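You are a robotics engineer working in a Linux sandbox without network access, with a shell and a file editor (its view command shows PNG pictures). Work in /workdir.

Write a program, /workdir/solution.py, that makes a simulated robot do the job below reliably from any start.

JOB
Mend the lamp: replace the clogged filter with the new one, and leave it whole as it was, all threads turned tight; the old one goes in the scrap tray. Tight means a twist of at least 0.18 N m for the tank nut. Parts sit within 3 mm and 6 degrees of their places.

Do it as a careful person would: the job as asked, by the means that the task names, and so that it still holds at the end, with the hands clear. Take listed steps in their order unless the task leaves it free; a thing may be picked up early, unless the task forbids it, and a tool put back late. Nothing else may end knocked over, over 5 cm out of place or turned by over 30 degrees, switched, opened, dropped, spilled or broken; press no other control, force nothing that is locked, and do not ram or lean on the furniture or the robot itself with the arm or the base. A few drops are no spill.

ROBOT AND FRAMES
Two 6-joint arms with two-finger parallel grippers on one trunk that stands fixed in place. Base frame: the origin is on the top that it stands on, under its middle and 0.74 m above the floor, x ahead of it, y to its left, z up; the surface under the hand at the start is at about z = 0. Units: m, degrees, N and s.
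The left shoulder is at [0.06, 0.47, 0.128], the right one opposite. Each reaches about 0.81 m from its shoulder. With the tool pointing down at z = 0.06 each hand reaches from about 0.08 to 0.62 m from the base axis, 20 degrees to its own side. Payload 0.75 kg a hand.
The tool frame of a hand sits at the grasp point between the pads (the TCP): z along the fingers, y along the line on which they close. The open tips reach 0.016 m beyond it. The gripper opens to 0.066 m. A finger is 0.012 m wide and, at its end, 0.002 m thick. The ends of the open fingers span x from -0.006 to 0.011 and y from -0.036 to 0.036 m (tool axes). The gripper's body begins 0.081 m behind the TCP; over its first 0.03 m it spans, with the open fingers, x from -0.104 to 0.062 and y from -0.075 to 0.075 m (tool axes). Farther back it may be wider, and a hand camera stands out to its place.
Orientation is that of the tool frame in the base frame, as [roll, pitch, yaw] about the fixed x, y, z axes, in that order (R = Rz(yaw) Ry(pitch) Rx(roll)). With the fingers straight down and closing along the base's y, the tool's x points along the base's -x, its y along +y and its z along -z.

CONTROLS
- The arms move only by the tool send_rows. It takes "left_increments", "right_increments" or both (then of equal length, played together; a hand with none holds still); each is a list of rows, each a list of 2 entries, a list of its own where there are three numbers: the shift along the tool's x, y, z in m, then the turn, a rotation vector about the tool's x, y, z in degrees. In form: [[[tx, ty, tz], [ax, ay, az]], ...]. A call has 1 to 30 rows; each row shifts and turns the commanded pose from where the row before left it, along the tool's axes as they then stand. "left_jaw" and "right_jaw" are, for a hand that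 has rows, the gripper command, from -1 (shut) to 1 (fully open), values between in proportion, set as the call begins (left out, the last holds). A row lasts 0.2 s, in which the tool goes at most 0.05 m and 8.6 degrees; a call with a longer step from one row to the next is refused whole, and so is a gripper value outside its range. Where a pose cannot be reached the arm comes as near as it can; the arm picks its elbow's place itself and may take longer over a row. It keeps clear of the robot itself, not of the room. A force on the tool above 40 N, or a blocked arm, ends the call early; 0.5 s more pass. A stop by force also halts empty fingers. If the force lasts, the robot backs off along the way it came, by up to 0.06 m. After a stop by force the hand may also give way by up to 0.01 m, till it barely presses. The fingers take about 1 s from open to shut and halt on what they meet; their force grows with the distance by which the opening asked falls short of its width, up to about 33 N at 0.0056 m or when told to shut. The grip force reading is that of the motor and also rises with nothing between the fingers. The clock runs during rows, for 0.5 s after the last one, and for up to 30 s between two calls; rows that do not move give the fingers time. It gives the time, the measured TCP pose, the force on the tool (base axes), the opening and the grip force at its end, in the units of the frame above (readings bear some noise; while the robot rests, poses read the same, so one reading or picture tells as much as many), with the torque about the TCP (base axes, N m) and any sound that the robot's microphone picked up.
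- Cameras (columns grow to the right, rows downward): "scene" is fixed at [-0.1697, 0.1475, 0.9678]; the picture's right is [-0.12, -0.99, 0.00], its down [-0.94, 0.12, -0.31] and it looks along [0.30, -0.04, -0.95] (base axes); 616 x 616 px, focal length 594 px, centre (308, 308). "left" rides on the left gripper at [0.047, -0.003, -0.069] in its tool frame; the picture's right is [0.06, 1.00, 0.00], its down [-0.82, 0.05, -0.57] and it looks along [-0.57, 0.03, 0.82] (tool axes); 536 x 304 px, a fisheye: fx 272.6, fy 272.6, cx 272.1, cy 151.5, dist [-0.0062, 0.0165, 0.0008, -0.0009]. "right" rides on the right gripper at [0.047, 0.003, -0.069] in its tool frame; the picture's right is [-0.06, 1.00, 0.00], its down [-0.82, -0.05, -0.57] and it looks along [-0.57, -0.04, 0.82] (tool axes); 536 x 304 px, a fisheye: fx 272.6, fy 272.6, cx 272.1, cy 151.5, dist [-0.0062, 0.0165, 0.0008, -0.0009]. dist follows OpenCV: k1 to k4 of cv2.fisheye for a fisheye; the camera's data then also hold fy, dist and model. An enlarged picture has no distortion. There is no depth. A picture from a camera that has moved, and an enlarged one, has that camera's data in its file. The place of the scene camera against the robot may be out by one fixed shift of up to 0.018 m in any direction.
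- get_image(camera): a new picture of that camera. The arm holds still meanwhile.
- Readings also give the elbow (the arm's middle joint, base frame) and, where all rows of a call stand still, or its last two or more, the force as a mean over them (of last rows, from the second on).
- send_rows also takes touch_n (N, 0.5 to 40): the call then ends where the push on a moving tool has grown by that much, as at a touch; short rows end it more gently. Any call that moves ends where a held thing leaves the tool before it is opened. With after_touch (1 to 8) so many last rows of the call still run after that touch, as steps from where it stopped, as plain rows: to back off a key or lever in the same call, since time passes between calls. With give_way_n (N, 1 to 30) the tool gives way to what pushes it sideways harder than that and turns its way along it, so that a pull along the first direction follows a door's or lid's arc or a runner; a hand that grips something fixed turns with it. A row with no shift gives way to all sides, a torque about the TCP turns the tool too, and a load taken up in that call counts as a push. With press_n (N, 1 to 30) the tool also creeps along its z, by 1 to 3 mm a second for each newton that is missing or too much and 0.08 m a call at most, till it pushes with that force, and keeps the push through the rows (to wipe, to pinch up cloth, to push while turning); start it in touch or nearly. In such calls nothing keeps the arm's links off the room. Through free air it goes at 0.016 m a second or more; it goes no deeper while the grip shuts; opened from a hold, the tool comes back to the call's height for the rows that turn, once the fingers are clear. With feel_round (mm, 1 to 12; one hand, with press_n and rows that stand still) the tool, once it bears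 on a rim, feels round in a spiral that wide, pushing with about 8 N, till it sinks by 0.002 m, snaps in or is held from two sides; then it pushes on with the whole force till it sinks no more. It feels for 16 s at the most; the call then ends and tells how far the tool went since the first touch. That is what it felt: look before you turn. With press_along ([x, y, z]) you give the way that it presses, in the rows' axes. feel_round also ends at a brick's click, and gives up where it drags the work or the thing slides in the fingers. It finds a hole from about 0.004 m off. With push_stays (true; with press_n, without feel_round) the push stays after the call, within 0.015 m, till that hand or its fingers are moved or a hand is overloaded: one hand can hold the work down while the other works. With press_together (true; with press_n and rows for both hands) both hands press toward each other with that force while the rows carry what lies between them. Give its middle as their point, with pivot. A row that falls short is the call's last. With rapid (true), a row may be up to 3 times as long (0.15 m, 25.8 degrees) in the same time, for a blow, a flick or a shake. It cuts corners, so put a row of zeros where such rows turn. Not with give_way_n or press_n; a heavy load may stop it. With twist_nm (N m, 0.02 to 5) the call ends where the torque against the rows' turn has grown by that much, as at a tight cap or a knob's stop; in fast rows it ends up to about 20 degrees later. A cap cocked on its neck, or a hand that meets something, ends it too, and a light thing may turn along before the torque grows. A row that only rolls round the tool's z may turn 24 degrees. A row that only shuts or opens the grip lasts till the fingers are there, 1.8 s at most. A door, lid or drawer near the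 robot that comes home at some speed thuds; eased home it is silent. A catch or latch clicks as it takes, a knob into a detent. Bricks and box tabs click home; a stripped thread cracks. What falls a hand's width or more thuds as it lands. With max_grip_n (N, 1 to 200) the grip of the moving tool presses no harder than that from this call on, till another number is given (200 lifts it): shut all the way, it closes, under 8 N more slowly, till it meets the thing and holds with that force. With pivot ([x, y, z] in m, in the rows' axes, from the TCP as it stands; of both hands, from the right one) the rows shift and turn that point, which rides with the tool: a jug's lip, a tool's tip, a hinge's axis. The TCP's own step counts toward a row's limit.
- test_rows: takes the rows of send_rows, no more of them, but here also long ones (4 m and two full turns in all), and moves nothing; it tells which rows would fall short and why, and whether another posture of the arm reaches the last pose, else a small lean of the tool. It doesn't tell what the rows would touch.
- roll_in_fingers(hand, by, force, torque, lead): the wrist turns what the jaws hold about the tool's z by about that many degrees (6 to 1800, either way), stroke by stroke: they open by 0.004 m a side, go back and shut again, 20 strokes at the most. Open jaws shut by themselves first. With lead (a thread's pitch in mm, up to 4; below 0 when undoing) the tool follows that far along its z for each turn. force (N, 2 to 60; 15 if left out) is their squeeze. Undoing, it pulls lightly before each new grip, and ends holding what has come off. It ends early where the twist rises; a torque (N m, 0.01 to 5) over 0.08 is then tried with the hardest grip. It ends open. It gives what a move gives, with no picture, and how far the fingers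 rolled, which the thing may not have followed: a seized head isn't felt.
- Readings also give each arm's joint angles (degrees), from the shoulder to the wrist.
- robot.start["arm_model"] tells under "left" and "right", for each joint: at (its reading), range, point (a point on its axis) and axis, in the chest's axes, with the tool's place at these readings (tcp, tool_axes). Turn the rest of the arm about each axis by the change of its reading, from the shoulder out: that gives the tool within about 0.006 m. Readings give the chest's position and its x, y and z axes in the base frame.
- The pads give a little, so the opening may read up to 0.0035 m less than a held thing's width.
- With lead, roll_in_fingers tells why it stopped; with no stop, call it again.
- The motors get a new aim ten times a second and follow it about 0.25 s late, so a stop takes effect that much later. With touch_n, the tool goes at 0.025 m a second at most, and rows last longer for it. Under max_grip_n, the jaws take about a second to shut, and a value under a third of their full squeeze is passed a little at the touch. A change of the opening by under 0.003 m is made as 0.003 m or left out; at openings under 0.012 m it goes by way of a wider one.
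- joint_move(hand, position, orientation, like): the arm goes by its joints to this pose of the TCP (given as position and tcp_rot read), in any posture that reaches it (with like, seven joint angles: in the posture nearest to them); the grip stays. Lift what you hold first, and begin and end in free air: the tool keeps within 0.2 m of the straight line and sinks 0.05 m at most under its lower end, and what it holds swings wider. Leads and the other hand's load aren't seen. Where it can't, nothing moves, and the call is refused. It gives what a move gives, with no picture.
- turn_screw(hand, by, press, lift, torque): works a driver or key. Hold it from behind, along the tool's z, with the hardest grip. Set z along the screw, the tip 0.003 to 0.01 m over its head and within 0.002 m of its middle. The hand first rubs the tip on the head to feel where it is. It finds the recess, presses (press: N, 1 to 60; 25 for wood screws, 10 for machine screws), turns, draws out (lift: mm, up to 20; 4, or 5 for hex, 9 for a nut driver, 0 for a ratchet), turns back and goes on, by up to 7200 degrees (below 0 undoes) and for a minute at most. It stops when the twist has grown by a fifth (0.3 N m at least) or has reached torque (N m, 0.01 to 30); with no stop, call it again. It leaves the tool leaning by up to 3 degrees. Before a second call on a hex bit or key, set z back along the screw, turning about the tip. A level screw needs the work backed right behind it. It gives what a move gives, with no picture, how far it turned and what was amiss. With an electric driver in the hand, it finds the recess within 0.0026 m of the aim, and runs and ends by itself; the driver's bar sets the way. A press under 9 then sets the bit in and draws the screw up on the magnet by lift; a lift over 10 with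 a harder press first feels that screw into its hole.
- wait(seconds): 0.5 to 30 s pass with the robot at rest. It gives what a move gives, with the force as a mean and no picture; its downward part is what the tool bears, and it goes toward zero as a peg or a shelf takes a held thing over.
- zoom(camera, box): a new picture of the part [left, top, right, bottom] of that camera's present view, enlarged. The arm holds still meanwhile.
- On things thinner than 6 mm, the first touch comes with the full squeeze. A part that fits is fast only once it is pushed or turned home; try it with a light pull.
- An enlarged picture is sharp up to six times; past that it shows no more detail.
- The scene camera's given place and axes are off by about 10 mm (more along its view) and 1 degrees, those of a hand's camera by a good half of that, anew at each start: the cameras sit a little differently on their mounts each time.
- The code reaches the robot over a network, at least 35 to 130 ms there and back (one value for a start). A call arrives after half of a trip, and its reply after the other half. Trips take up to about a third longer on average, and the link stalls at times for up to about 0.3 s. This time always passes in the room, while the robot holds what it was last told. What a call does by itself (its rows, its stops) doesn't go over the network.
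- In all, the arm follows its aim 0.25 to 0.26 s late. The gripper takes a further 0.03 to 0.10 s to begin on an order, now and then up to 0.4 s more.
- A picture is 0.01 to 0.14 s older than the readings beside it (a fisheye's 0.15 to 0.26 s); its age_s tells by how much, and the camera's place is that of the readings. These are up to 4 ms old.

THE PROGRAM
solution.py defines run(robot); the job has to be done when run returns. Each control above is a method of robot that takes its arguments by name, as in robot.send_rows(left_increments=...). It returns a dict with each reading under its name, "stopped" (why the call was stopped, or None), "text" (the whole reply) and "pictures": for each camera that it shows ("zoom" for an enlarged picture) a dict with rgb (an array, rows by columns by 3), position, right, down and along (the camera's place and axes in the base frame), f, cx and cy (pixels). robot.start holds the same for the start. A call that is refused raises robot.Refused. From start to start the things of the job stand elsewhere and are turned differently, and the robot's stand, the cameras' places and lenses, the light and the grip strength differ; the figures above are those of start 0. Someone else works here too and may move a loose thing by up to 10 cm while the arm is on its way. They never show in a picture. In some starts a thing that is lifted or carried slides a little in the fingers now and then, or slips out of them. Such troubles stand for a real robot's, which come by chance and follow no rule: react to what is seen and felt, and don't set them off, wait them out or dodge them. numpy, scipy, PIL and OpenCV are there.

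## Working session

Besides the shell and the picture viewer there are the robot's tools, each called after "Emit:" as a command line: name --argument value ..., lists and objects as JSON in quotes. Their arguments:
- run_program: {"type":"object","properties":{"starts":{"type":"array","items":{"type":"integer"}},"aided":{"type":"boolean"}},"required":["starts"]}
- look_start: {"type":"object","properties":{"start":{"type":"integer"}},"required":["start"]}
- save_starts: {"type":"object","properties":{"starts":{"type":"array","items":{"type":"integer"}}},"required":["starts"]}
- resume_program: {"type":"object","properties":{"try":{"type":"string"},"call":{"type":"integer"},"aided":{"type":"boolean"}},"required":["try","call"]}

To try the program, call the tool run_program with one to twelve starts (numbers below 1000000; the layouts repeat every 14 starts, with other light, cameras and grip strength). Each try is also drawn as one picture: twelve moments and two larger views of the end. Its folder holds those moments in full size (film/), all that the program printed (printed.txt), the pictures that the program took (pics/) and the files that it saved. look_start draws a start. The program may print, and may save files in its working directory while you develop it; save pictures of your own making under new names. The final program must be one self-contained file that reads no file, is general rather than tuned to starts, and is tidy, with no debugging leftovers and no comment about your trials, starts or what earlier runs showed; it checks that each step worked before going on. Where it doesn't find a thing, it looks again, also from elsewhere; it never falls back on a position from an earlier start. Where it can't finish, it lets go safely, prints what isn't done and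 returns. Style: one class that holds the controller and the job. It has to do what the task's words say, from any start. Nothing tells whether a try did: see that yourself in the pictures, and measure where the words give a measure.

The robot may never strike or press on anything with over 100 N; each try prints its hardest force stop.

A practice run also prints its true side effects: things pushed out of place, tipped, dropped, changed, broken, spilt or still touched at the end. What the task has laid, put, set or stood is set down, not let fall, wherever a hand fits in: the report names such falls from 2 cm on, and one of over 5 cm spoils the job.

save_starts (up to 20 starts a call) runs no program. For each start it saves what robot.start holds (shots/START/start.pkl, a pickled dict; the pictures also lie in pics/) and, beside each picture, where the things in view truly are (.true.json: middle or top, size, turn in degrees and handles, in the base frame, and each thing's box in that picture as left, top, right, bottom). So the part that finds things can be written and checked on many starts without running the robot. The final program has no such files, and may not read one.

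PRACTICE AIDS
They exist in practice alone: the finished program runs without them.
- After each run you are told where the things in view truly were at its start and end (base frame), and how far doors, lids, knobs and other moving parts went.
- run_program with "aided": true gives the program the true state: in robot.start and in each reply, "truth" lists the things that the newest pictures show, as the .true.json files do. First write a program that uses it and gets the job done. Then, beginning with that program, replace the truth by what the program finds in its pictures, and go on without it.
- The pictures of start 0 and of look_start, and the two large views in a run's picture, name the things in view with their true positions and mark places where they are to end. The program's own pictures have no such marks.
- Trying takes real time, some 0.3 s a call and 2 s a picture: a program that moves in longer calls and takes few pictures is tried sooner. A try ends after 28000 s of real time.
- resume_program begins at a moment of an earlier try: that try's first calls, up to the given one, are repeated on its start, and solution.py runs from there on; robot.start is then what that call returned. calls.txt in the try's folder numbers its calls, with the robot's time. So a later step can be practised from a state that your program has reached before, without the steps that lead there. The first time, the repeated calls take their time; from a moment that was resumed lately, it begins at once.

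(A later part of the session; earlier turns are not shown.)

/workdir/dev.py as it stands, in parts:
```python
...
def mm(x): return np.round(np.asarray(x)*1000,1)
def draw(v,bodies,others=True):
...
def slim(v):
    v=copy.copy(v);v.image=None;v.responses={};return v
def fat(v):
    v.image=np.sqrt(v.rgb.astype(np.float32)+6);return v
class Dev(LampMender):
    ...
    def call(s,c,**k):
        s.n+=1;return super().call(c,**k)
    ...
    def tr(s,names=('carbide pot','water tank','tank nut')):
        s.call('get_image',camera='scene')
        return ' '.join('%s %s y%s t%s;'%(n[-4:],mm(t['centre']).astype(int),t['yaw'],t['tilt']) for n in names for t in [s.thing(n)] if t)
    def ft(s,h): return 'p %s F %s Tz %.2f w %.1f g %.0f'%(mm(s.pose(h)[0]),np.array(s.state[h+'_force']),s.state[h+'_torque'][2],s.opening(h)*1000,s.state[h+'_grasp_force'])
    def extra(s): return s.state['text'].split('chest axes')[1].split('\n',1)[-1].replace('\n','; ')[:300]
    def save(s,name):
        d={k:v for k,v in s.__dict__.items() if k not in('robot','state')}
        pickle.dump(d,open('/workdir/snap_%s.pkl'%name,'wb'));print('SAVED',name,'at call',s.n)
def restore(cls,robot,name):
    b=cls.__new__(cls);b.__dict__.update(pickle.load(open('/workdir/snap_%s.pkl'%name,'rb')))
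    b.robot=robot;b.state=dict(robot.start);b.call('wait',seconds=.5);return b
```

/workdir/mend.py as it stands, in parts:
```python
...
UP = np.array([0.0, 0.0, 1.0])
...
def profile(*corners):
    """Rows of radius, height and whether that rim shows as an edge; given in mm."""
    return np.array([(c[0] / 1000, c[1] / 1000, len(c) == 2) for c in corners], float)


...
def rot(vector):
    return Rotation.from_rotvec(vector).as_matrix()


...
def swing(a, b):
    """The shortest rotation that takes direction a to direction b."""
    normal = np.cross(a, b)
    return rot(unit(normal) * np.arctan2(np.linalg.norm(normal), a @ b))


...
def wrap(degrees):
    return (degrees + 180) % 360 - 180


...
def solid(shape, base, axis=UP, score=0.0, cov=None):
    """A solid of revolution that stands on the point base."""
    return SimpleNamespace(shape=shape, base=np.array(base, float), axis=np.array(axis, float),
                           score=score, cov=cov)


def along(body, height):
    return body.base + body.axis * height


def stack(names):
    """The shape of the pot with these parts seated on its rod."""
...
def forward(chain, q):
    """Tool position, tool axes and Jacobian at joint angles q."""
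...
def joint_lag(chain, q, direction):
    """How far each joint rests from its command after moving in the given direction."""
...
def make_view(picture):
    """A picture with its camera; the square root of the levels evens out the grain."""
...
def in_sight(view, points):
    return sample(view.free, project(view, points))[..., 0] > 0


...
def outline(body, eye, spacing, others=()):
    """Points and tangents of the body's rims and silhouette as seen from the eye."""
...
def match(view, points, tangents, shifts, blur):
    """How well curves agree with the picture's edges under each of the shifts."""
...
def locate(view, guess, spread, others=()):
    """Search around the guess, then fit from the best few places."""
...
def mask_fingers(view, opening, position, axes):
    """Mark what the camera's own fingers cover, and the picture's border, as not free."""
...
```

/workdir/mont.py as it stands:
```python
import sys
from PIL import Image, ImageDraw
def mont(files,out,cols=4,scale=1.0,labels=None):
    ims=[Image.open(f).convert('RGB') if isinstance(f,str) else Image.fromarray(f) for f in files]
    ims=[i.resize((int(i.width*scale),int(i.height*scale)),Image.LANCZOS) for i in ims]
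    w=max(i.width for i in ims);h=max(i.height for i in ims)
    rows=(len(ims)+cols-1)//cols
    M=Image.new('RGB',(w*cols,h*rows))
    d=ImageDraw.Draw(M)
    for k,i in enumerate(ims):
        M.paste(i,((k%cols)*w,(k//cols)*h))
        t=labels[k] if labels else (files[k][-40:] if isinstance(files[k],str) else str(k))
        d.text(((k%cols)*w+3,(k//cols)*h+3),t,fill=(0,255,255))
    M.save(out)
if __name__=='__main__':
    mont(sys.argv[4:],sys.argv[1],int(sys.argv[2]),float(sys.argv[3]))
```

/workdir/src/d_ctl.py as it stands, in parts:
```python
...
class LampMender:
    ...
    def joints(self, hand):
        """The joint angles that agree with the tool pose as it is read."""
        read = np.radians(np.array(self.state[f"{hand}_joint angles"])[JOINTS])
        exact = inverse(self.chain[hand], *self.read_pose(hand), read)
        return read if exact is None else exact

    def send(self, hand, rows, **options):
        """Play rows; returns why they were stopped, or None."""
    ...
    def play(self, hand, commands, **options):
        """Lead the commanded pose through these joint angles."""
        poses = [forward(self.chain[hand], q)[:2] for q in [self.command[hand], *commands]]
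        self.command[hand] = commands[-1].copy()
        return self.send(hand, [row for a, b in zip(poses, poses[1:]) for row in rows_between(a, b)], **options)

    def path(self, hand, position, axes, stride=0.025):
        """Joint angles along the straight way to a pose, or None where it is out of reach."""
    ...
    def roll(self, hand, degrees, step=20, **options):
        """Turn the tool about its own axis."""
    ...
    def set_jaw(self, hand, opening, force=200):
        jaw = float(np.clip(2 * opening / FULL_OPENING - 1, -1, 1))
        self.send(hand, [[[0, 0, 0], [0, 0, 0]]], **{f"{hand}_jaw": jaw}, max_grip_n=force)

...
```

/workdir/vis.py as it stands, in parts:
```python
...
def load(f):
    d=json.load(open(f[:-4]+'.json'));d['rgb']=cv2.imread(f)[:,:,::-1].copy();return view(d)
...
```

```bash
cd /workdir; python3 - <<'E'
s=open('dev.py').read()
s=s.replace("""    def extra(s): return s.state['text'].split('chest axes')[1].split('\\n',1)[-1].replace('\\n','; ')[:300]""","""    def extra(s): return '; '.join(l for l in s.state['text'].split('\\n') if not l.startswith(('left_','right_','chest','t:','truth')))[:300]""")
open('dev.py','w').write(s)
E
cat > solution.py <<'E'
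import sys
sys.path.insert(0,'/workdir')
from dev import *
def run(robot):
    b=restore(Dev,robot,'nut-2' if robot.start['right_position'][1]>-.04 else 'nut-7');h='right'
    b.set_jaw(h,0);print('grip',b.ft(h),b.tr(['carbide pot']))
    q=b.joints(h);J=forward(b.chain[h],q)[2];print('dz/dq',mm(J[2]))
    c0=b.command[h].copy();base=c0.copy();base[1:3]=(q-joint_lag(b.chain[h],q,-J[2]))[1:3];print('pre',np.degrees(base-c0))
    e=np.radians([0,.9,1.3,0,0,0])*-np.sign(J[2])
    for k in (.33,.66,1):
        b.play(h,[base+e*k]);b.call('wait',seconds=.5);print('push',k,b.ft(h),np.degrees(b.joints(h)-q))
    print(b.tr(['carbide pot']))
    def turn(a):
        b.send(h,[[[0,0,0],[0,0,a]]]);b.command[h][5]+=np.radians(a);x=b.extra();print(a,b.ft(h),np.degrees(b.joints(h)-b.command[h])[5].round(1),b.tr(['carbide pot','tank nut']),x)
    for i in range(4): turn(-5)
    turn(10)
    for i in range(6): turn(4)
    e=e*1.8;b.play(h,[b.command[h]+e*.8/1.8])
    for i in range(5): turn(4)
    c0[5]=b.joints(h)[5];b.play(h,[c0]);print('unpress',b.ft(h))
    b.set_jaw(h,.046);print('open',b.ft(h),b.tr())
    b.roll(h,10);print('roll',b.ft(h))
E
```

```text
(no output)
```

Emit:
resume_program --try "019_start0" --call 54 --aided true

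```text
start 0: the program ran to its end; ended at 81 s after 47 calls; force stops 0; side effects: none; picture: runs/022_start0/film.png
truly, at the start (base frame, m): carbide pot middle [0.166, -0.025, 0.064], turned -160.0 degrees; filter middle [0.009, 0.206, 0.021], turned -47.0 degrees; water tank middle [0.164, -0.02, 0.079], turned -160.0 degrees; tank nut middle [0.166, -0.025, 0.125], turned -160.0 degrees; scrap tray top [0.317, 0.166, 0.004], turned -103.0 degrees; carbide lamp leaflet middle [0.424, -0.16, 0.133], turned -83.0 degrees; scrap tray middle [0.317, 0.166, 0.011], turned -103.0 degrees; carbide lamp parts board middle [0.134, -0.235, 0.005], turned -99.0 degrees; carbide lamp parts board middle [0.076, 0.23, 0.005], turned -83.0 degrees
truly, at the end (base frame, m): carbide pot middle [0.166, -0.029, 0.064], turned -166.0 degrees; filter middle [0.009, 0.206, 0.021], turned -47.0 degrees; water tank middle [0.165, -0.023, 0.079], turned -166.0 degrees; tank nut middle [0.166, -0.029, 0.125], turned 172.0 degrees; scrap tray top [0.317, 0.166, 0.004], turned -103.0 degrees; carbide lamp parts board middle [0.076, 0.23, 0.005], turned -83.0 degrees; carbide lamp parts board middle [0.134, -0.235, 0.005], turned -99.0 degrees; scrap tray middle [0.317, 0.166, 0.011], turned -103.0 degrees; carbide lamp leaflet middle [0.424, -0.16, 0.133], turned -83.0 degrees
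.0 t0; right joints allow a turn about the tool's z of: [40.0, -300.0]
4 p [163.3 -19.8 133.7] F [ 0.9  3.8 13.3] Tz 0.20 w 26.2 g 33 -1.1  pot [166 -26  64] y-160.0 t0;  nut [166 -26 125] y-158.0 t0; right joints allow a turn about the tool's z of: [40.0, -300.0]
4 p [163.5 -20.1 133.7] F [ 1.9 -3.4 11.5] Tz 0.28 w 26.2 g 33 -1.2  pot [166 -26  64] y-160.0 t0;  nut [166 -26 125] y-162.0 t0; right joints allow a turn about the tool's z of: [40.0, -310.0]
4 p [163.4 -20.7 133.4] F [ 0.6 -3.1 11.4] Tz 0.33 w 26.2 g 33 -1.5  pot [166 -26  64] y-161.0 t0;  nut [166 -26 125] y-165.0 t0; right joints allow a turn about the tool's z of: [30.0, -310.0]
4 p [163.4 -20.7 133.4] F [ 4.4  8.3 22.6] Tz 0.42 w 26.2 g 33 -1.7  pot [166 -26  64] y-161.0 t0;  nut [166 -26 125] y-168.0 t0; right joints allow a turn about the tool's z of: [30.0, -320.0]
4 p [163.4 -20.7 133.4] F [ 3.4  8.8 18.4] Tz 0.49 w 26.2 g 33 -2.0  pot [166 -26  64] y-161.0 t0;  nut [166 -26 125] y-172.0 t0; right joints allow a turn about the tool's z of: [20.0, -320.0]
4 p [163.3 -20.7 133.4] F [ 3.2  9.9 18.3] Tz 0.56 w 26.2 g 33 -2.6  pot [166 -26  64] y-161.0 t0;  nut [166 -26 125] y-175.0 t0; right joints allow a turn about the tool's z of: [20.0, -320.0]
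4 p [163.2 -20.8 133.3] F [ 4.5 14.6 27.8] Tz 0.66 w 26.2 g 33 -2.6  pot [166 -26  64] y-161.0 t0;  nut [166 -26 125] y-178.0 t0; right joints allow a turn about the tool's z of: [20.0, -330.0]
4 p [163.4 -21.  133.4] F [ 6.1 11.  27.3] Tz 0.70 w 26.5 g 33 -2.9  pot [166 -27  64] y-163.0 t0;  nut [166 -27 125] y179.0 t0; right joints allow a turn about the tool's z of: [10.0, -330.0]
4 p [163.4 -22.1 133.6] F [ 4.9 14.9 33.4] Tz 0.83 w 26.5 g 32 -3.0  pot [166 -28  64] y-165.0 t0;  nut [166 -28 125] y176.0 t0; right joints allow a turn about the tool's z of: [10.0, -340.0]
4 p [163.2 -22.2 133.6] F [ 4.9 11.9 30.7] Tz 0.78 w 26.5 g 33 -3.4  pot [166 -28  64] y-165.0 t0;  nut [166 -28 125] y173.0 t0; right joints allow a turn about the tool's z of: [0.0, -340.0]
4 p [163.1 -21.3 133.6] F [ 3.9 12.2 27.6] Tz 0.54 w 26.7 g 33 -2.4  pot [166 -29  64] y-166.0 t0;  nut [166 -29 125] y172.0 t0; right joints allow a turn about the tool's z of: [0.0, -340.0]
unpress p [163.4 -20.9 133.6] F [ -3.1 -17.3  -5.9] Tz -0.03 w 26.7 g 32
open p [163.9 -18.8 136.3] F [ -2.7 -13.6  -3.5] Tz 0.05 w 45.7 g 0  pot [166 -29  64] y-166.0 t0; tank [165 -23  79] y-166.0 t0;  nut [166 -29 125] y172.0 t0;
roll p [163.1 -18.6 136.2] F [ -2.9 -10.9  -2.3] Tz 0.07 w 45.7 g 0
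```

Emit:
resume_program --try "019_start5" --call 49 --aided true

```text
start 5: the program ran to its end; ended at 82 s after 47 calls; force stops 1, the hardest at 40 N; side effects: none; picture: runs/023_start5/film.png
truly, at the start (base frame, m): carbide pot middle [0.156, -0.057, 0.064], turned -87.0 degrees; filter middle [0.013, 0.145, 0.021], turned 134.0 degrees; water tank middle [0.151, -0.057, 0.079], turned -87.0 degrees; tank nut middle [0.156, -0.057, 0.125], turned -87.0 degrees; scrap tray top [0.246, 0.193, 0.004], turned -89.0 degrees; carbide lamp leaflet middle [0.328, -0.187, 0.133], turned -88.0 degrees; scrap tray middle [0.246, 0.193, 0.011], turned -89.0 degrees; carbide lamp parts board middle [0.017, 0.2, 0.005], turned -86.0 degrees; carbide lamp parts board middle [0.06, -0.242, 0.005], turned -86.0 degrees
truly, at the end (base frame, m): carbide pot middle [0.158, -0.048, 0.064], turned -103.0 degrees; filter middle [0.013, 0.145, 0.021], turned 134.0 degrees; water tank middle [0.153, -0.047, 0.079], turned -103.0 degrees; tank nut middle [0.158, -0.048, 0.125], turned -106.0 degrees; scrap tray top [0.246, 0.193, 0.004], turned -89.0 degrees; carbide lamp leaflet middle [0.328, -0.187, 0.133], turned -88.0 degrees; carbide lamp parts board middle [0.06, -0.242, 0.005], turned -86.0 degrees; carbide lamp parts board middle [0.017, 0.2, 0.005], turned -86.0 degrees; scrap tray middle [0.246, 0.193, 0.011], turned -89.0 degrees
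nut [156 -57 125] y-80.0 t0; right joints allow a turn about the tool's z of: [40.0, -300.0]
4 p [160.  -67.4 135.4] F [ 2.5 11.6 21. ] Tz 0.25 w 27.0 g 33 -0.8  pot [156 -57  64] y-87.0 t0;  nut [156 -57 125] y-84.0 t0; right joints allow a turn about the tool's z of: [40.0, -300.0]
4 p [160.  -67.4 135.3] F [ 0.9  4.9 18. ] Tz 0.27 w 27.0 g 33 -1.1  pot [156 -57  64] y-87.0 t0;  nut [156 -57 125] y-88.0 t0; right joints allow a turn about the tool's z of: [30.0, -310.0]
4 p [159.8 -67.1 135.3] F [ 4.1 11.9 21.8] Tz 0.33 w 27.0 g 33 -1.2  pot [156 -57  64] y-87.0 t0;  nut [156 -57 125] y-89.0 t0; right joints allow a turn about the tool's z of: [30.0, -310.0]
4 p [160.  -67.  135.3] F [ 3.6  9.4 20.7] Tz 0.19 w 26.6 g 33 -0.7  pot [156 -57  64] y-87.0 t0;  nut [156 -57 125] y-89.0 t0; right joints allow a turn about the tool's z of: [30.0, -320.0]
4 p [160.1 -67.3 135.3] F [ 2.8  9.8 23.6] Tz 0.34 w 26.3 g 33 -1.0  pot [156 -57  64] y-87.0 t0;  nut [156 -57 125] y-89.0 t0; right joints allow a turn about the tool's z of: [20.0, -320.0]
4 p [159.9 -68.1 135.4] F [-1.6 -4.7 -4.2] Tz 0.08 w 26.3 g 33 -1.2  pot [156 -58  64] y-91.0 t0;  nut [156 -58 125] y-93.0 t0; right joints allow a turn about the tool's z of: [20.0, -320.0]; stops so far: 1, the hardest at 40 N
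4 p [159.7 -68.5 135.4] F [-2.6 -9.1 -5.2] Tz 0.17 w 26.3 g 33 -1.6  pot [156 -59  64] y-94.0 t0;  nut [156 -59 125] y-96.0 t0; right joints allow a turn about the tool's z of: [20.0, -330.0]; stops so far: 1, the hardest at 40 N
4 p [159.7 -68.2 135.4] F [-2.  -6.1 -3.9] Tz 0.20 w 26.3 g 33 -1.9  pot [156 -58  64] y-97.0 t0;  nut [156 -58 125] y-99.0 t0; right joints allow a turn about the tool's z of: [10.0, -330.0]; stops so far: 1, the hardest at 40 N
4 p [159.8 -69.  135.4] F [-1.  -3.9 -1.1] Tz 0.22 w 26.3 g 33 -1.6  pot [156 -59  64] y-101.0 t0;  nut [156 -59 125] y-103.0 t0; right joints allow a turn about the tool's z of: [10.0, -330.0]; stops so far: 1, the hardest at 40 N
4 p [159.6 -68.  135.3] F [ 0.8  2.8 -0.2] Tz 0.23 w 26.3 g 33 -1.9  pot [156 -58  64] y-104.0 t0;  nut [156 -58 125] y-106.0 t0; right joints allow a turn about the tool's z of: [0.0, -340.0]; stops so far: 1, the hardest at 40 N
unpress p [161.5 -60.5 143.7] F [ -1.5  -4.2 -15.6] Tz -0.04 w 26.3 g 32
open p [161.4 -60.8 141.8] F [1.3 2.4 0.5] Tz -0.02 w 46.1 g 0  pot [158 -48  64] y-103.0 t0; tank [153 -47  79] y-103.0 t0;  nut [158 -48 125] y-106.0 t0;
roll p [162.6 -59.3 148.9] F [ 0.5  0.5 -6.4] Tz 0.03 w 46.1 g 0
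```

```bash
cd /workdir; for r in 022_start0 023_start5; do head -13 runs/$r/printed.txt | sed 's/right joints allow.*//' ; done
```

```text
grip p [163.2 -19.1 135.1] F [ -2.9 -13.5   1.2] Tz -0.02 w 26.5 g 33  pot [166 -25  64] y-160.0 t0;
dz/dq [   0.  -462.6 -300.3   -4.8   -4.9   -0. ]
pre [0.  0.2 0.4 0.  0.  0. ]
push 0.33 p [163.2 -19.1 135. ] F [ 1.3  9.8 17.3] Tz -0.01 w 26.5 g 33 [ 0.  -0.   0.1 -0.1 -0.1  0. ]
push 0.66 p [163.2 -19.1 134.9] F [ 0.7  2.7 15.1] Tz 0.02 w 26.5 g 33 [ 0.  -0.1  0.2 -0.  -0.2  0. ]
push 1 p [162.9 -19.2 134.6] F [ 3.9 13.3 22. ] Tz 0.03 w 26.5 g 33 [ 0.1 -0.4  0.7 -0.1 -0.8  0. ]
 pot [166 -25  64] y-160.0 t0;
-5 p [163.3 -19.6 134.1] F [ 3.   9.9 18.9] Tz -0.20 w 26.2 g 33 1.2  pot [166 -25  64] y-160.0 t0;  nut [166 -25 125] y-160.0 t0; 
-5 p [163.4 -19.7 133.8] F [ 1.3  4.7 15.7] Tz -0.18 w 26.2 g 33 1.3  pot [166 -25  64] y-160.0 t0;  nut [166 -25 125] y-156.0 t0; 
-5 p [163.4 -19.7 133.8] F [ 1.8  2.5 15.9] Tz -0.04 w 26.2 g 33 0.7  pot [166 -25  64] y-160.0 t0;  nut [166 -25 125] y-151.0 t0; 
-5 p [163.3 -19.7 133.8] F [ 1.3  1.4 13.2] Tz -0.04 w 26.2 g 33 0.6  pot [166 -25  64] y-160.0 t0;  nut [166 -25 125] y-146.0 t0; 
10 p [163.3 -19.8 133.7] F [ 2.9  0.3 13.9] Tz 0.12 w 26.2 g 34 -0.5  pot [166 -25  64] y-160.0 t0;  nut [166 -25 125] y-155.0 t0; 
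4 p [163.3 -19.8 133.7] F [ 0.9  3.8 13.3] Tz 0.20 w 26.2 g 33 -1.1  pot [166 -26  64] y-160.0 t0;  nut [166 -26 125] y-158.0 t0; 
grip p [159.9 -66.6 136.7] F [1.4 4.5 9.4] Tz -0.03 w 27.0 g 33  pot [156 -57  64] y-87.0 t0;
dz/dq [   0.  -415.4 -282.4    7.    10.     0. ]
pre [0.  0.3 0.1 0.  0.  0. ]
push 0.33 p [159.9 -66.8 136.5] F [ 2.8 11.3 17.8] Tz 0.03 w 27.0 g 33 [-0.  -0.2  0.3  0.  -0.4 -0. ]
push 0.66 p [160.  -66.9 136.5] F [ 3.5 12.7 20.8] Tz -0.01 w 27.0 g 32 [-0.1 -0.3  0.4  0.1 -0.5  0. ]
push 1 p [160.1 -67.1 135.4] F [ 3.3 15.8 23.2] Tz 0.01 w 27.0 g 33 [-0.1 -0.3  0.6  0.1 -0.7 -0. ]
 pot [156 -57  64] y-87.0 t0;
-5 p [160.1 -67.2 135.4] F [ 0.8  8.1 19.6] Tz -0.15 w 27.0 g 33 1.3  pot [156 -57  64] y-87.0 t0;  nut [156 -57 125] y-83.0 t0; 
-5 p [160.  -67.3 135.4] F [ 2.   7.5 19.2] Tz -0.09 w 27.0 g 33 0.7  pot [156 -57  64] y-87.0 t0;  nut [156 -57 125] y-78.0 t0; 
-5 p [160.  -67.3 135.4] F [ 0.8  8.4 20. ] Tz -0.03 w 27.0 g 33 0.7  pot [156 -57  64] y-87.0 t0;  nut [156 -57 125] y-73.0 t0; 
-5 p [160.  -67.3 135.4] F [ 3.1  8.  21. ] Tz -0.08 w 27.0 g 33 0.7  pot [156 -57  64] y-87.0 t0;  nut [156 -57 125] y-68.0 t0; 
10 p [160.  -67.3 135.4] F [ 3.  13.8 23.8] Tz 0.17 w 27.0 g 33 -0.7  pot [156 -57  64] y-87.0 t0;  nut [156 -57 125] y-77.0 t0; 
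4 p [160.  -67.3 135.3] F [ 3.7 11.6 23.1] Tz 0.19 w 27.0 g 33 -0.8  pot [156 -57  64] y-87.0 t0;  nut [156 -57 125] y-80.0 t0; 
```

```bash
cd /workdir; python3 mont.py m1.png 3 .8 runs/019_start0/n001* runs/019_start0/n003* runs/019_start0/n009* runs/019_start5/n001* runs/019_start5/n003* runs/019_start5/n007*
```

```text
(no output)
```

View /workdir/m1.png

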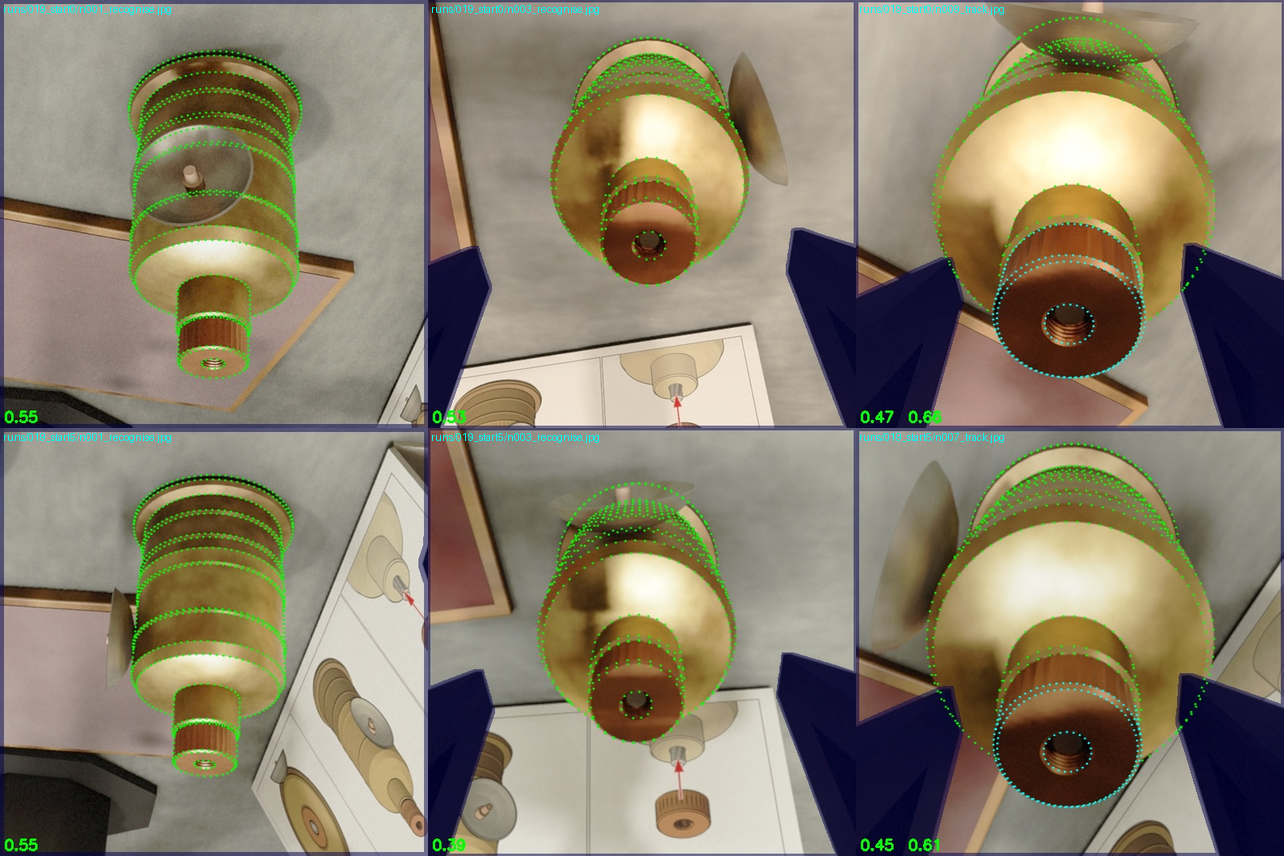

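```bash
cd /workdir; cat > t7.py <<'E'
from dev import *
from scipy.optimize import minimize
from mont import mont
m,X=pickle.load(open('t3.pkl','rb'));k=0;D=[]
YAW={0:-160,1:-85,2:-95,4:-22,6:-84,8:-25};LAMP=stack(['old filter','cup','tank','nut'])
for s in (0,1,2,4,6,8):
    c=pickle.load(open(f'runs/014_start{s}/cal.pkl','rb'))
    for h in('right','left'):
        x=X[k];k+=1
        w,(p,R),fi,z=c[h]['f'][0];v=make_view(z);o=(v.eye-p)@R+x[:3]/1000+[.002,0,0];Rc=v.axes@R@rot(np.radians(x[3:])).T
        for (p,R),z in c[h]['r'][:3]+[(c[h]['f'][0][1],c[h]['f'][0][3])]:
            v=make_view(z);v.eye=p+R@o;v.axes=Rc@R.T;mask_fingers(v,.066,p,R)
            L=locate(v,solid(LAMP,np.r_[c['L'][:2],0]),(.008,.005,4));D.append((v,L,YAW[s]-90))
pickle.dump([(slim(v),L,y) for v,L,y in D],open('t7.pkl','wb'))
E
python3 t7.py; cat > t8.py <<'E'
from dev import *
from scipy.optimize import minimize
from mont import mont
D=[(fat(v),L,y) for v,L,y in pickle.load(open('t7.pkl','rb'))]
def dish(L,heading,x):
    out=swing(UP,L.axis)@[np.cos(np.radians(heading)),np.sin(np.radians(heading)),0]
    return solid(profile((x[2],0,0),(x[3],(x[1]-36)/2,0),(x[4],x[1]-36)),along(L,x[0]/1000)+out*.036,out)
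def sc(v,L,hd,x,blur):
    P,T=outline(dish(L,hd,x),v.eye,.002,[L]);k=in_sight(v,P) if len(P) else []
    return match(v,P[k],T[k],np.zeros((1,3)),blur)[0]*np.sum(k)/80 if np.sum(k)>3 else 0
E=D[::3]
best=max((np.mean([sc(v,L,y,[h,47,8,18,r],2.5) for v,L,y in E]),h,r) for h in range(62,82,2) for r in(22,23,24,25));print(best)
x=[best[1],47,8,18,best[2]]
for blur in(2.,1.2):
    o=minimize(lambda x:-np.mean([max(sc(v,L,y+d,x,blur) for d in(-1.5,0,1.5)) for v,L,y in E]),x,method='Nelder-Mead',options=dict(maxfev=90,initial_simplex=np.vstack([x,x+np.eye(5)*1.5])));x=o.x;print(x,o.fun)
R=[]
for v,L,y in D:
    H=np.arange(0,360,2);s=np.array([sc(v,L,h,x,1.5) for h in H]);i=np.argmax(s);R.append((wrap(H[i]-y),s[i]*100,s[np.abs(wrap(H-H[i]))>14].max()*100))
print(np.array(R).astype(int).T)
mont([draw(v,[dish(L,y,x)]) for v,L,y in D[::6]],'m1.png',4,.6)
E
time python3 t8.py
```

```text
(np.float64(0.16401068232236174), 70, 25)
[71.1 46.5  8.7 19.3 25.2] -0.214146972655463
[71.1 46.5  8.6 19.3 25.1] -0.18189403380047145
[[   0    0  176    0   -2   -2  178   -2  175   -5   -5  179   -3   -3   -3   -3   -7   -5   -5 -135   -3   15   -3   -3    0  -80    0    0   -4   -6   -4   -4   -4   -2   -2  -80   -4
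    -4   -4 -138   -1   -1   -1   -1    3    1    3    3]
 [  37   46   16   26   20   40    2   27   11   31   22   13   31   37   35   31    2   43   28    2   38    4   19   17    9    1   27   27   24    2   44   21   11   19   35    1   40
    47   36    2   22   42   25   25   32   29   42   27]
 [   4   15   13    5    3   14    1    9   10   14    3    9    8   14    9    7    1    7    5    1   13    3    5    5    4    0    7   13    4    1   18    6    1    5   18    1    7
     9    7    2    6   10    9    5    4    1   17    8]]
real	0m15.537s
user	0m15.355s
sys	0m0.363s
```

View /workdir/m1.png

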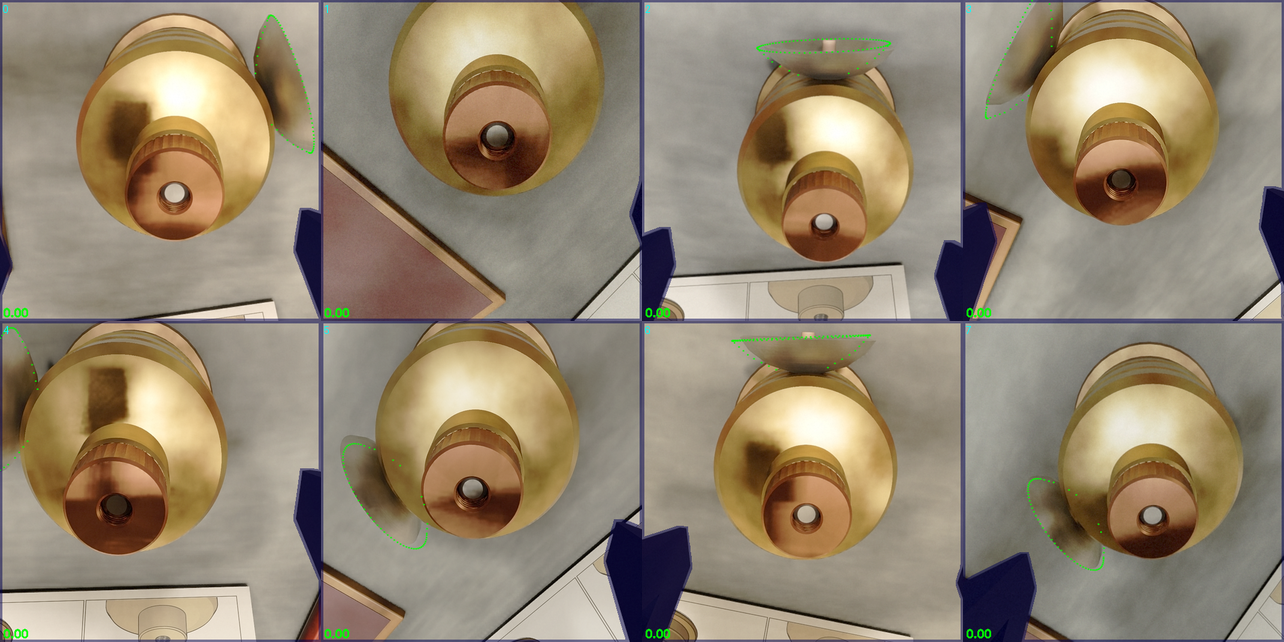

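```bash
cd /workdir && cat build.sh && cat src/a_head.py src/b_geom.py
```

```text
cd /workdir; cat src/a_head.py src/b_geom.py src/c_vis.py src/d_ctl.py src/e*.py > mend.py
"""Mend the carbide lamp: take it apart, swap its filter and put it together again.

Every part is a solid of revolution whose outline is fitted to enlarged pictures.  The arms are
soft, so each fine move is steered by what the hand cameras see: the working hand's own camera
gives the part's place between the fingers, and the other hand watches the rod from the side.
"""
from types import SimpleNamespace

import cv2
import numpy as np
from scipy.spatial.transform import Rotation

UP = np.array([0.0, 0.0, 1.0])
SIDE = {"left": 1, "right": -1}
OTHER = {"left": "right", "right": "left"}
JOINTS = [0, 1, 3, 4, 5, 6]
FULL_OPENING = 0.066
TABLE = (-0.12, 0.48, -0.42, 0.42)  # the stretch that is searched: x from, x to, y from, y to
CELL = 0.002
BOARD_TOP = 0.010
TRAY_SIZE = np.array([0.13, 0.10])
TRAY_FLOOR = 0.004
CLEAR = 0.145  # fingertips and what they carry cross the table above this height

# Poses of the left hand for looking round (position, yaw, pitch); the right one mirrors them.
LOOKOUTS = {
    "middle": ((0.12, 0.25, 0.24), 90, 18),
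    "board": ((0.05, 0.22, 0.24), 180, -25),
    "ahead": ((0.14, 0.22, 0.24), 180, 15),
    "below": ((0.12, 0.24, 0.24), 180, -5),
    "beside": ((0.12, 0.27, 0.24), 90, -20),
}


def profile(*corners):
    """Rows of radius, height and whether that rim shows as an edge; given in mm."""
    return np.array([(c[0] / 1000, c[1] / 1000, len(c) == 2) for c in corners], float)


POT = profile((41, 0), (41, 2.8), (35, 7), (35, 16, 0), (35.8, 17.4), (35, 18.9), (35, 30, 0),
              (35.8, 31.5), (35, 33), (35, 40), (32.5, 40), (32.5, 46.5), (31, 48), (4, 48),
              (4, 126.8, 0), (2.8, 128))
TANK = profile((36, 0), (36, 8), (35.5, 9), (35.5, 33), (36.1, 34), (35.5, 35), (35.5, 50),
               (32.9, 55), (15, 60), (15, 77), (14, 78), (4.5, 78))
NUT = profile((13.2, 0), (14, 0.8), (14, 13.2), (13.2, 14), (4.5, 14))
CUP = profile((22.5, 0), (22.5, 15), (21.5, 16.6), (4.5, 16.6))
FILTER = profile((17.8, 0), (19, 1.1), (19, 20.9), (17.8, 22), (5.7, 22))
ROD_TOP = POT[-1, 1]


def part(shape, colour, seat, width, tips, force, entry):
    """seat: height of its base on the lamp; width and force: of the grip; tips: how far above its
    base the fingertips end; entry: how far above its base its bore begins."""
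    return SimpleNamespace(shape=shape, height=shape[-1, 1], colour=colour, seat=seat, width=width,
                           tips=tips, force=force, entry=entry)


PARTS = {
    "nut": part(NUT, "copper", 0.118, 0.028, 0.003, 200, 0.0),
    "tank": part(TANK, "brass", 0.040, 0.030, 0.064, 200, 0.045),
    "cup": part(CUP, "grey", 0.056, 0.045, 0.004, 12, 0.014),
    "old filter": part(FILTER, "dark", 0.048, 0.038, 0.007, 8, 0.0),
    "new filter": part(FILTER, "white", 0.048, 0.038, 0.007, 8, 0.0),
}

# The silhouette of a finger in the tool frame, from its inner face outward: the outer edge,
# the end and the inner edge.
FINGER = np.array([(13.2, 12.4, -8.8), (8.05, 1.47, 16.2), (8.05, 0.12, 16.2), (-1.67, 0.0, 16.0),
                   (-14.8, 3.8, -19.0)]) / 1000
TIP = 0.016


# ---------------------------------------------------------------------------------- geometry

def unit(v):
    return v / (np.linalg.norm(v, axis=-1, keepdims=True) + 1e-15)


def rot(vector):
    return Rotation.from_rotvec(vector).as_matrix()


def rotvec(matrix):
    return Rotation.from_matrix(matrix).as_rotvec()


def swing(a, b):
    """The shortest rotation that takes direction a to direction b."""
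    normal = np.cross(a, b)
    return rot(unit(normal) * np.arctan2(np.linalg.norm(normal), a @ b))


def angle(a, b):
    return np.degrees(np.arctan2(np.linalg.norm(np.cross(a, b)), a @ b))


def wrap(degrees):
    return (degrees + 180) % 360 - 180


def pointing_down(yaw, pitch=0.0):
    """Tool axes with the fingers down and x heading to yaw; pitch swings them away from x."""
    x = np.array([np.cos(np.radians(yaw)), np.sin(np.radians(yaw)), 0.0])
    return np.column_stack([x, np.cross(-UP, x), -UP]) @ rot([0, -np.radians(pitch), 0])


def solid(shape, base, axis=UP, score=0.0, cov=None):
    """A solid of revolution that stands on the point base."""
    return SimpleNamespace(shape=shape, base=np.array(base, float), axis=np.array(axis, float),
                           score=score, cov=cov)


def along(body, height):
    return body.base + body.axis * height


def stack(names):
    """The shape of the pot with these parts seated on its rod."""
    shape = POT[:-2]
    for name in names:
        piece = PARTS[name].shape + [0, PARTS[name].seat, 0]
        below = POT[:10] if name == "tank" else shape[shape[:, 1] <= piece[0, 1] + 1e-9]
        if below[-1, 1] < piece[0, 1] - 1e-9:
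            below = np.vstack([below, (below[-1, 0], piece[0, 1], 0)])
        shape = np.vstack([below, piece])
    return shape if "nut" in names else np.vstack([shape, (POT[-2, 0], shape[-1, 1], 0), POT[-2:]])


def arm_chain(model, chest):
    """The six moving joints of an arm, from the robot's own model."""
    return SimpleNamespace(
        rest=np.radians(np.array(model["at"])[JOINTS]),
        points=np.array(model["point"])[JOINTS] + chest,
        axes=unit(np.array(model["axis"], float)[JOINTS]),
        limits=np.radians(np.array(model["range"])[JOINTS]),
        tcp=np.array(model["tcp"]) + chest,
        tool=Rotation.from_matrix(np.array(model["tool_axes"]).T).as_matrix())


def forward(chain, q):
    """Tool position, tool axes and Jacobian at joint angles q."""
    turn, shift, axes, points = np.eye(3), np.zeros(3), [], []
    for point, axis, step in zip(chain.points, chain.axes, rot(chain.axes * (q - chain.rest)[:, None])):
        axes.append(turn @ axis)
        points.append(turn @ point + shift)
        shift = shift + turn @ (point - step @ point)
        turn = turn @ step
    tcp, axes = turn @ chain.tcp + shift, np.array(axes)
    return tcp, turn @ chain.tool, np.vstack([np.cross(axes, tcp - np.array(points)).T, axes.T])


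def inverse(chain, position, axes, q):
    """Joint angles near q that give this tool pose, or None where there are none."""
    for _ in range(40):
        at, turn, jacobian = forward(chain, q)
        error = np.r_[position - at, rotvec(axes @ turn.T)]
        if np.abs(error).max() < 1e-6:
            return q
        step = np.linalg.solve(jacobian.T @ jacobian + 1e-6 * np.eye(6), jacobian.T @ error)
        q = q + step * min(1, 0.3 / np.abs(step).max())
    return None


def joint_lag(chain, q, direction):
    """How far each joint rests from its command after moving in the given direction."""
    tcp, axes, _ = forward(chain, q)
    extra = np.linalg.norm((tcp - 0.2 * axes[:, 2] - chain.points[1])[:2]) - 0.26
    rising = [-0.15, -0.25 + 1.75 * extra, -0.15, -0.15, -0.15, -0.2]
    falling = [0.15, 1.6 + 4.5 * extra, 0.4, 0.15, 0.25, 0.2]
    return np.radians(np.where(direction > 0, rising, falling))


def rows_between(start, goal):
    """Rows for send_rows that lead from one pose to another."""
    (p0, axes), (p1, end) = start, goal
    turn = rotvec(axes.T @ end)
    count = int(max(np.linalg.norm(p1 - p0) / 0.045, np.degrees(np.linalg.norm(turn)) / 8)) + 1
    rows = []
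    for _ in range(count):
        rows.append([(axes.T @ (p1 - p0) / count).tolist(), np.degrees(turn / count).tolist()])
        axes = axes @ rot(turn / count)
    return rows
```

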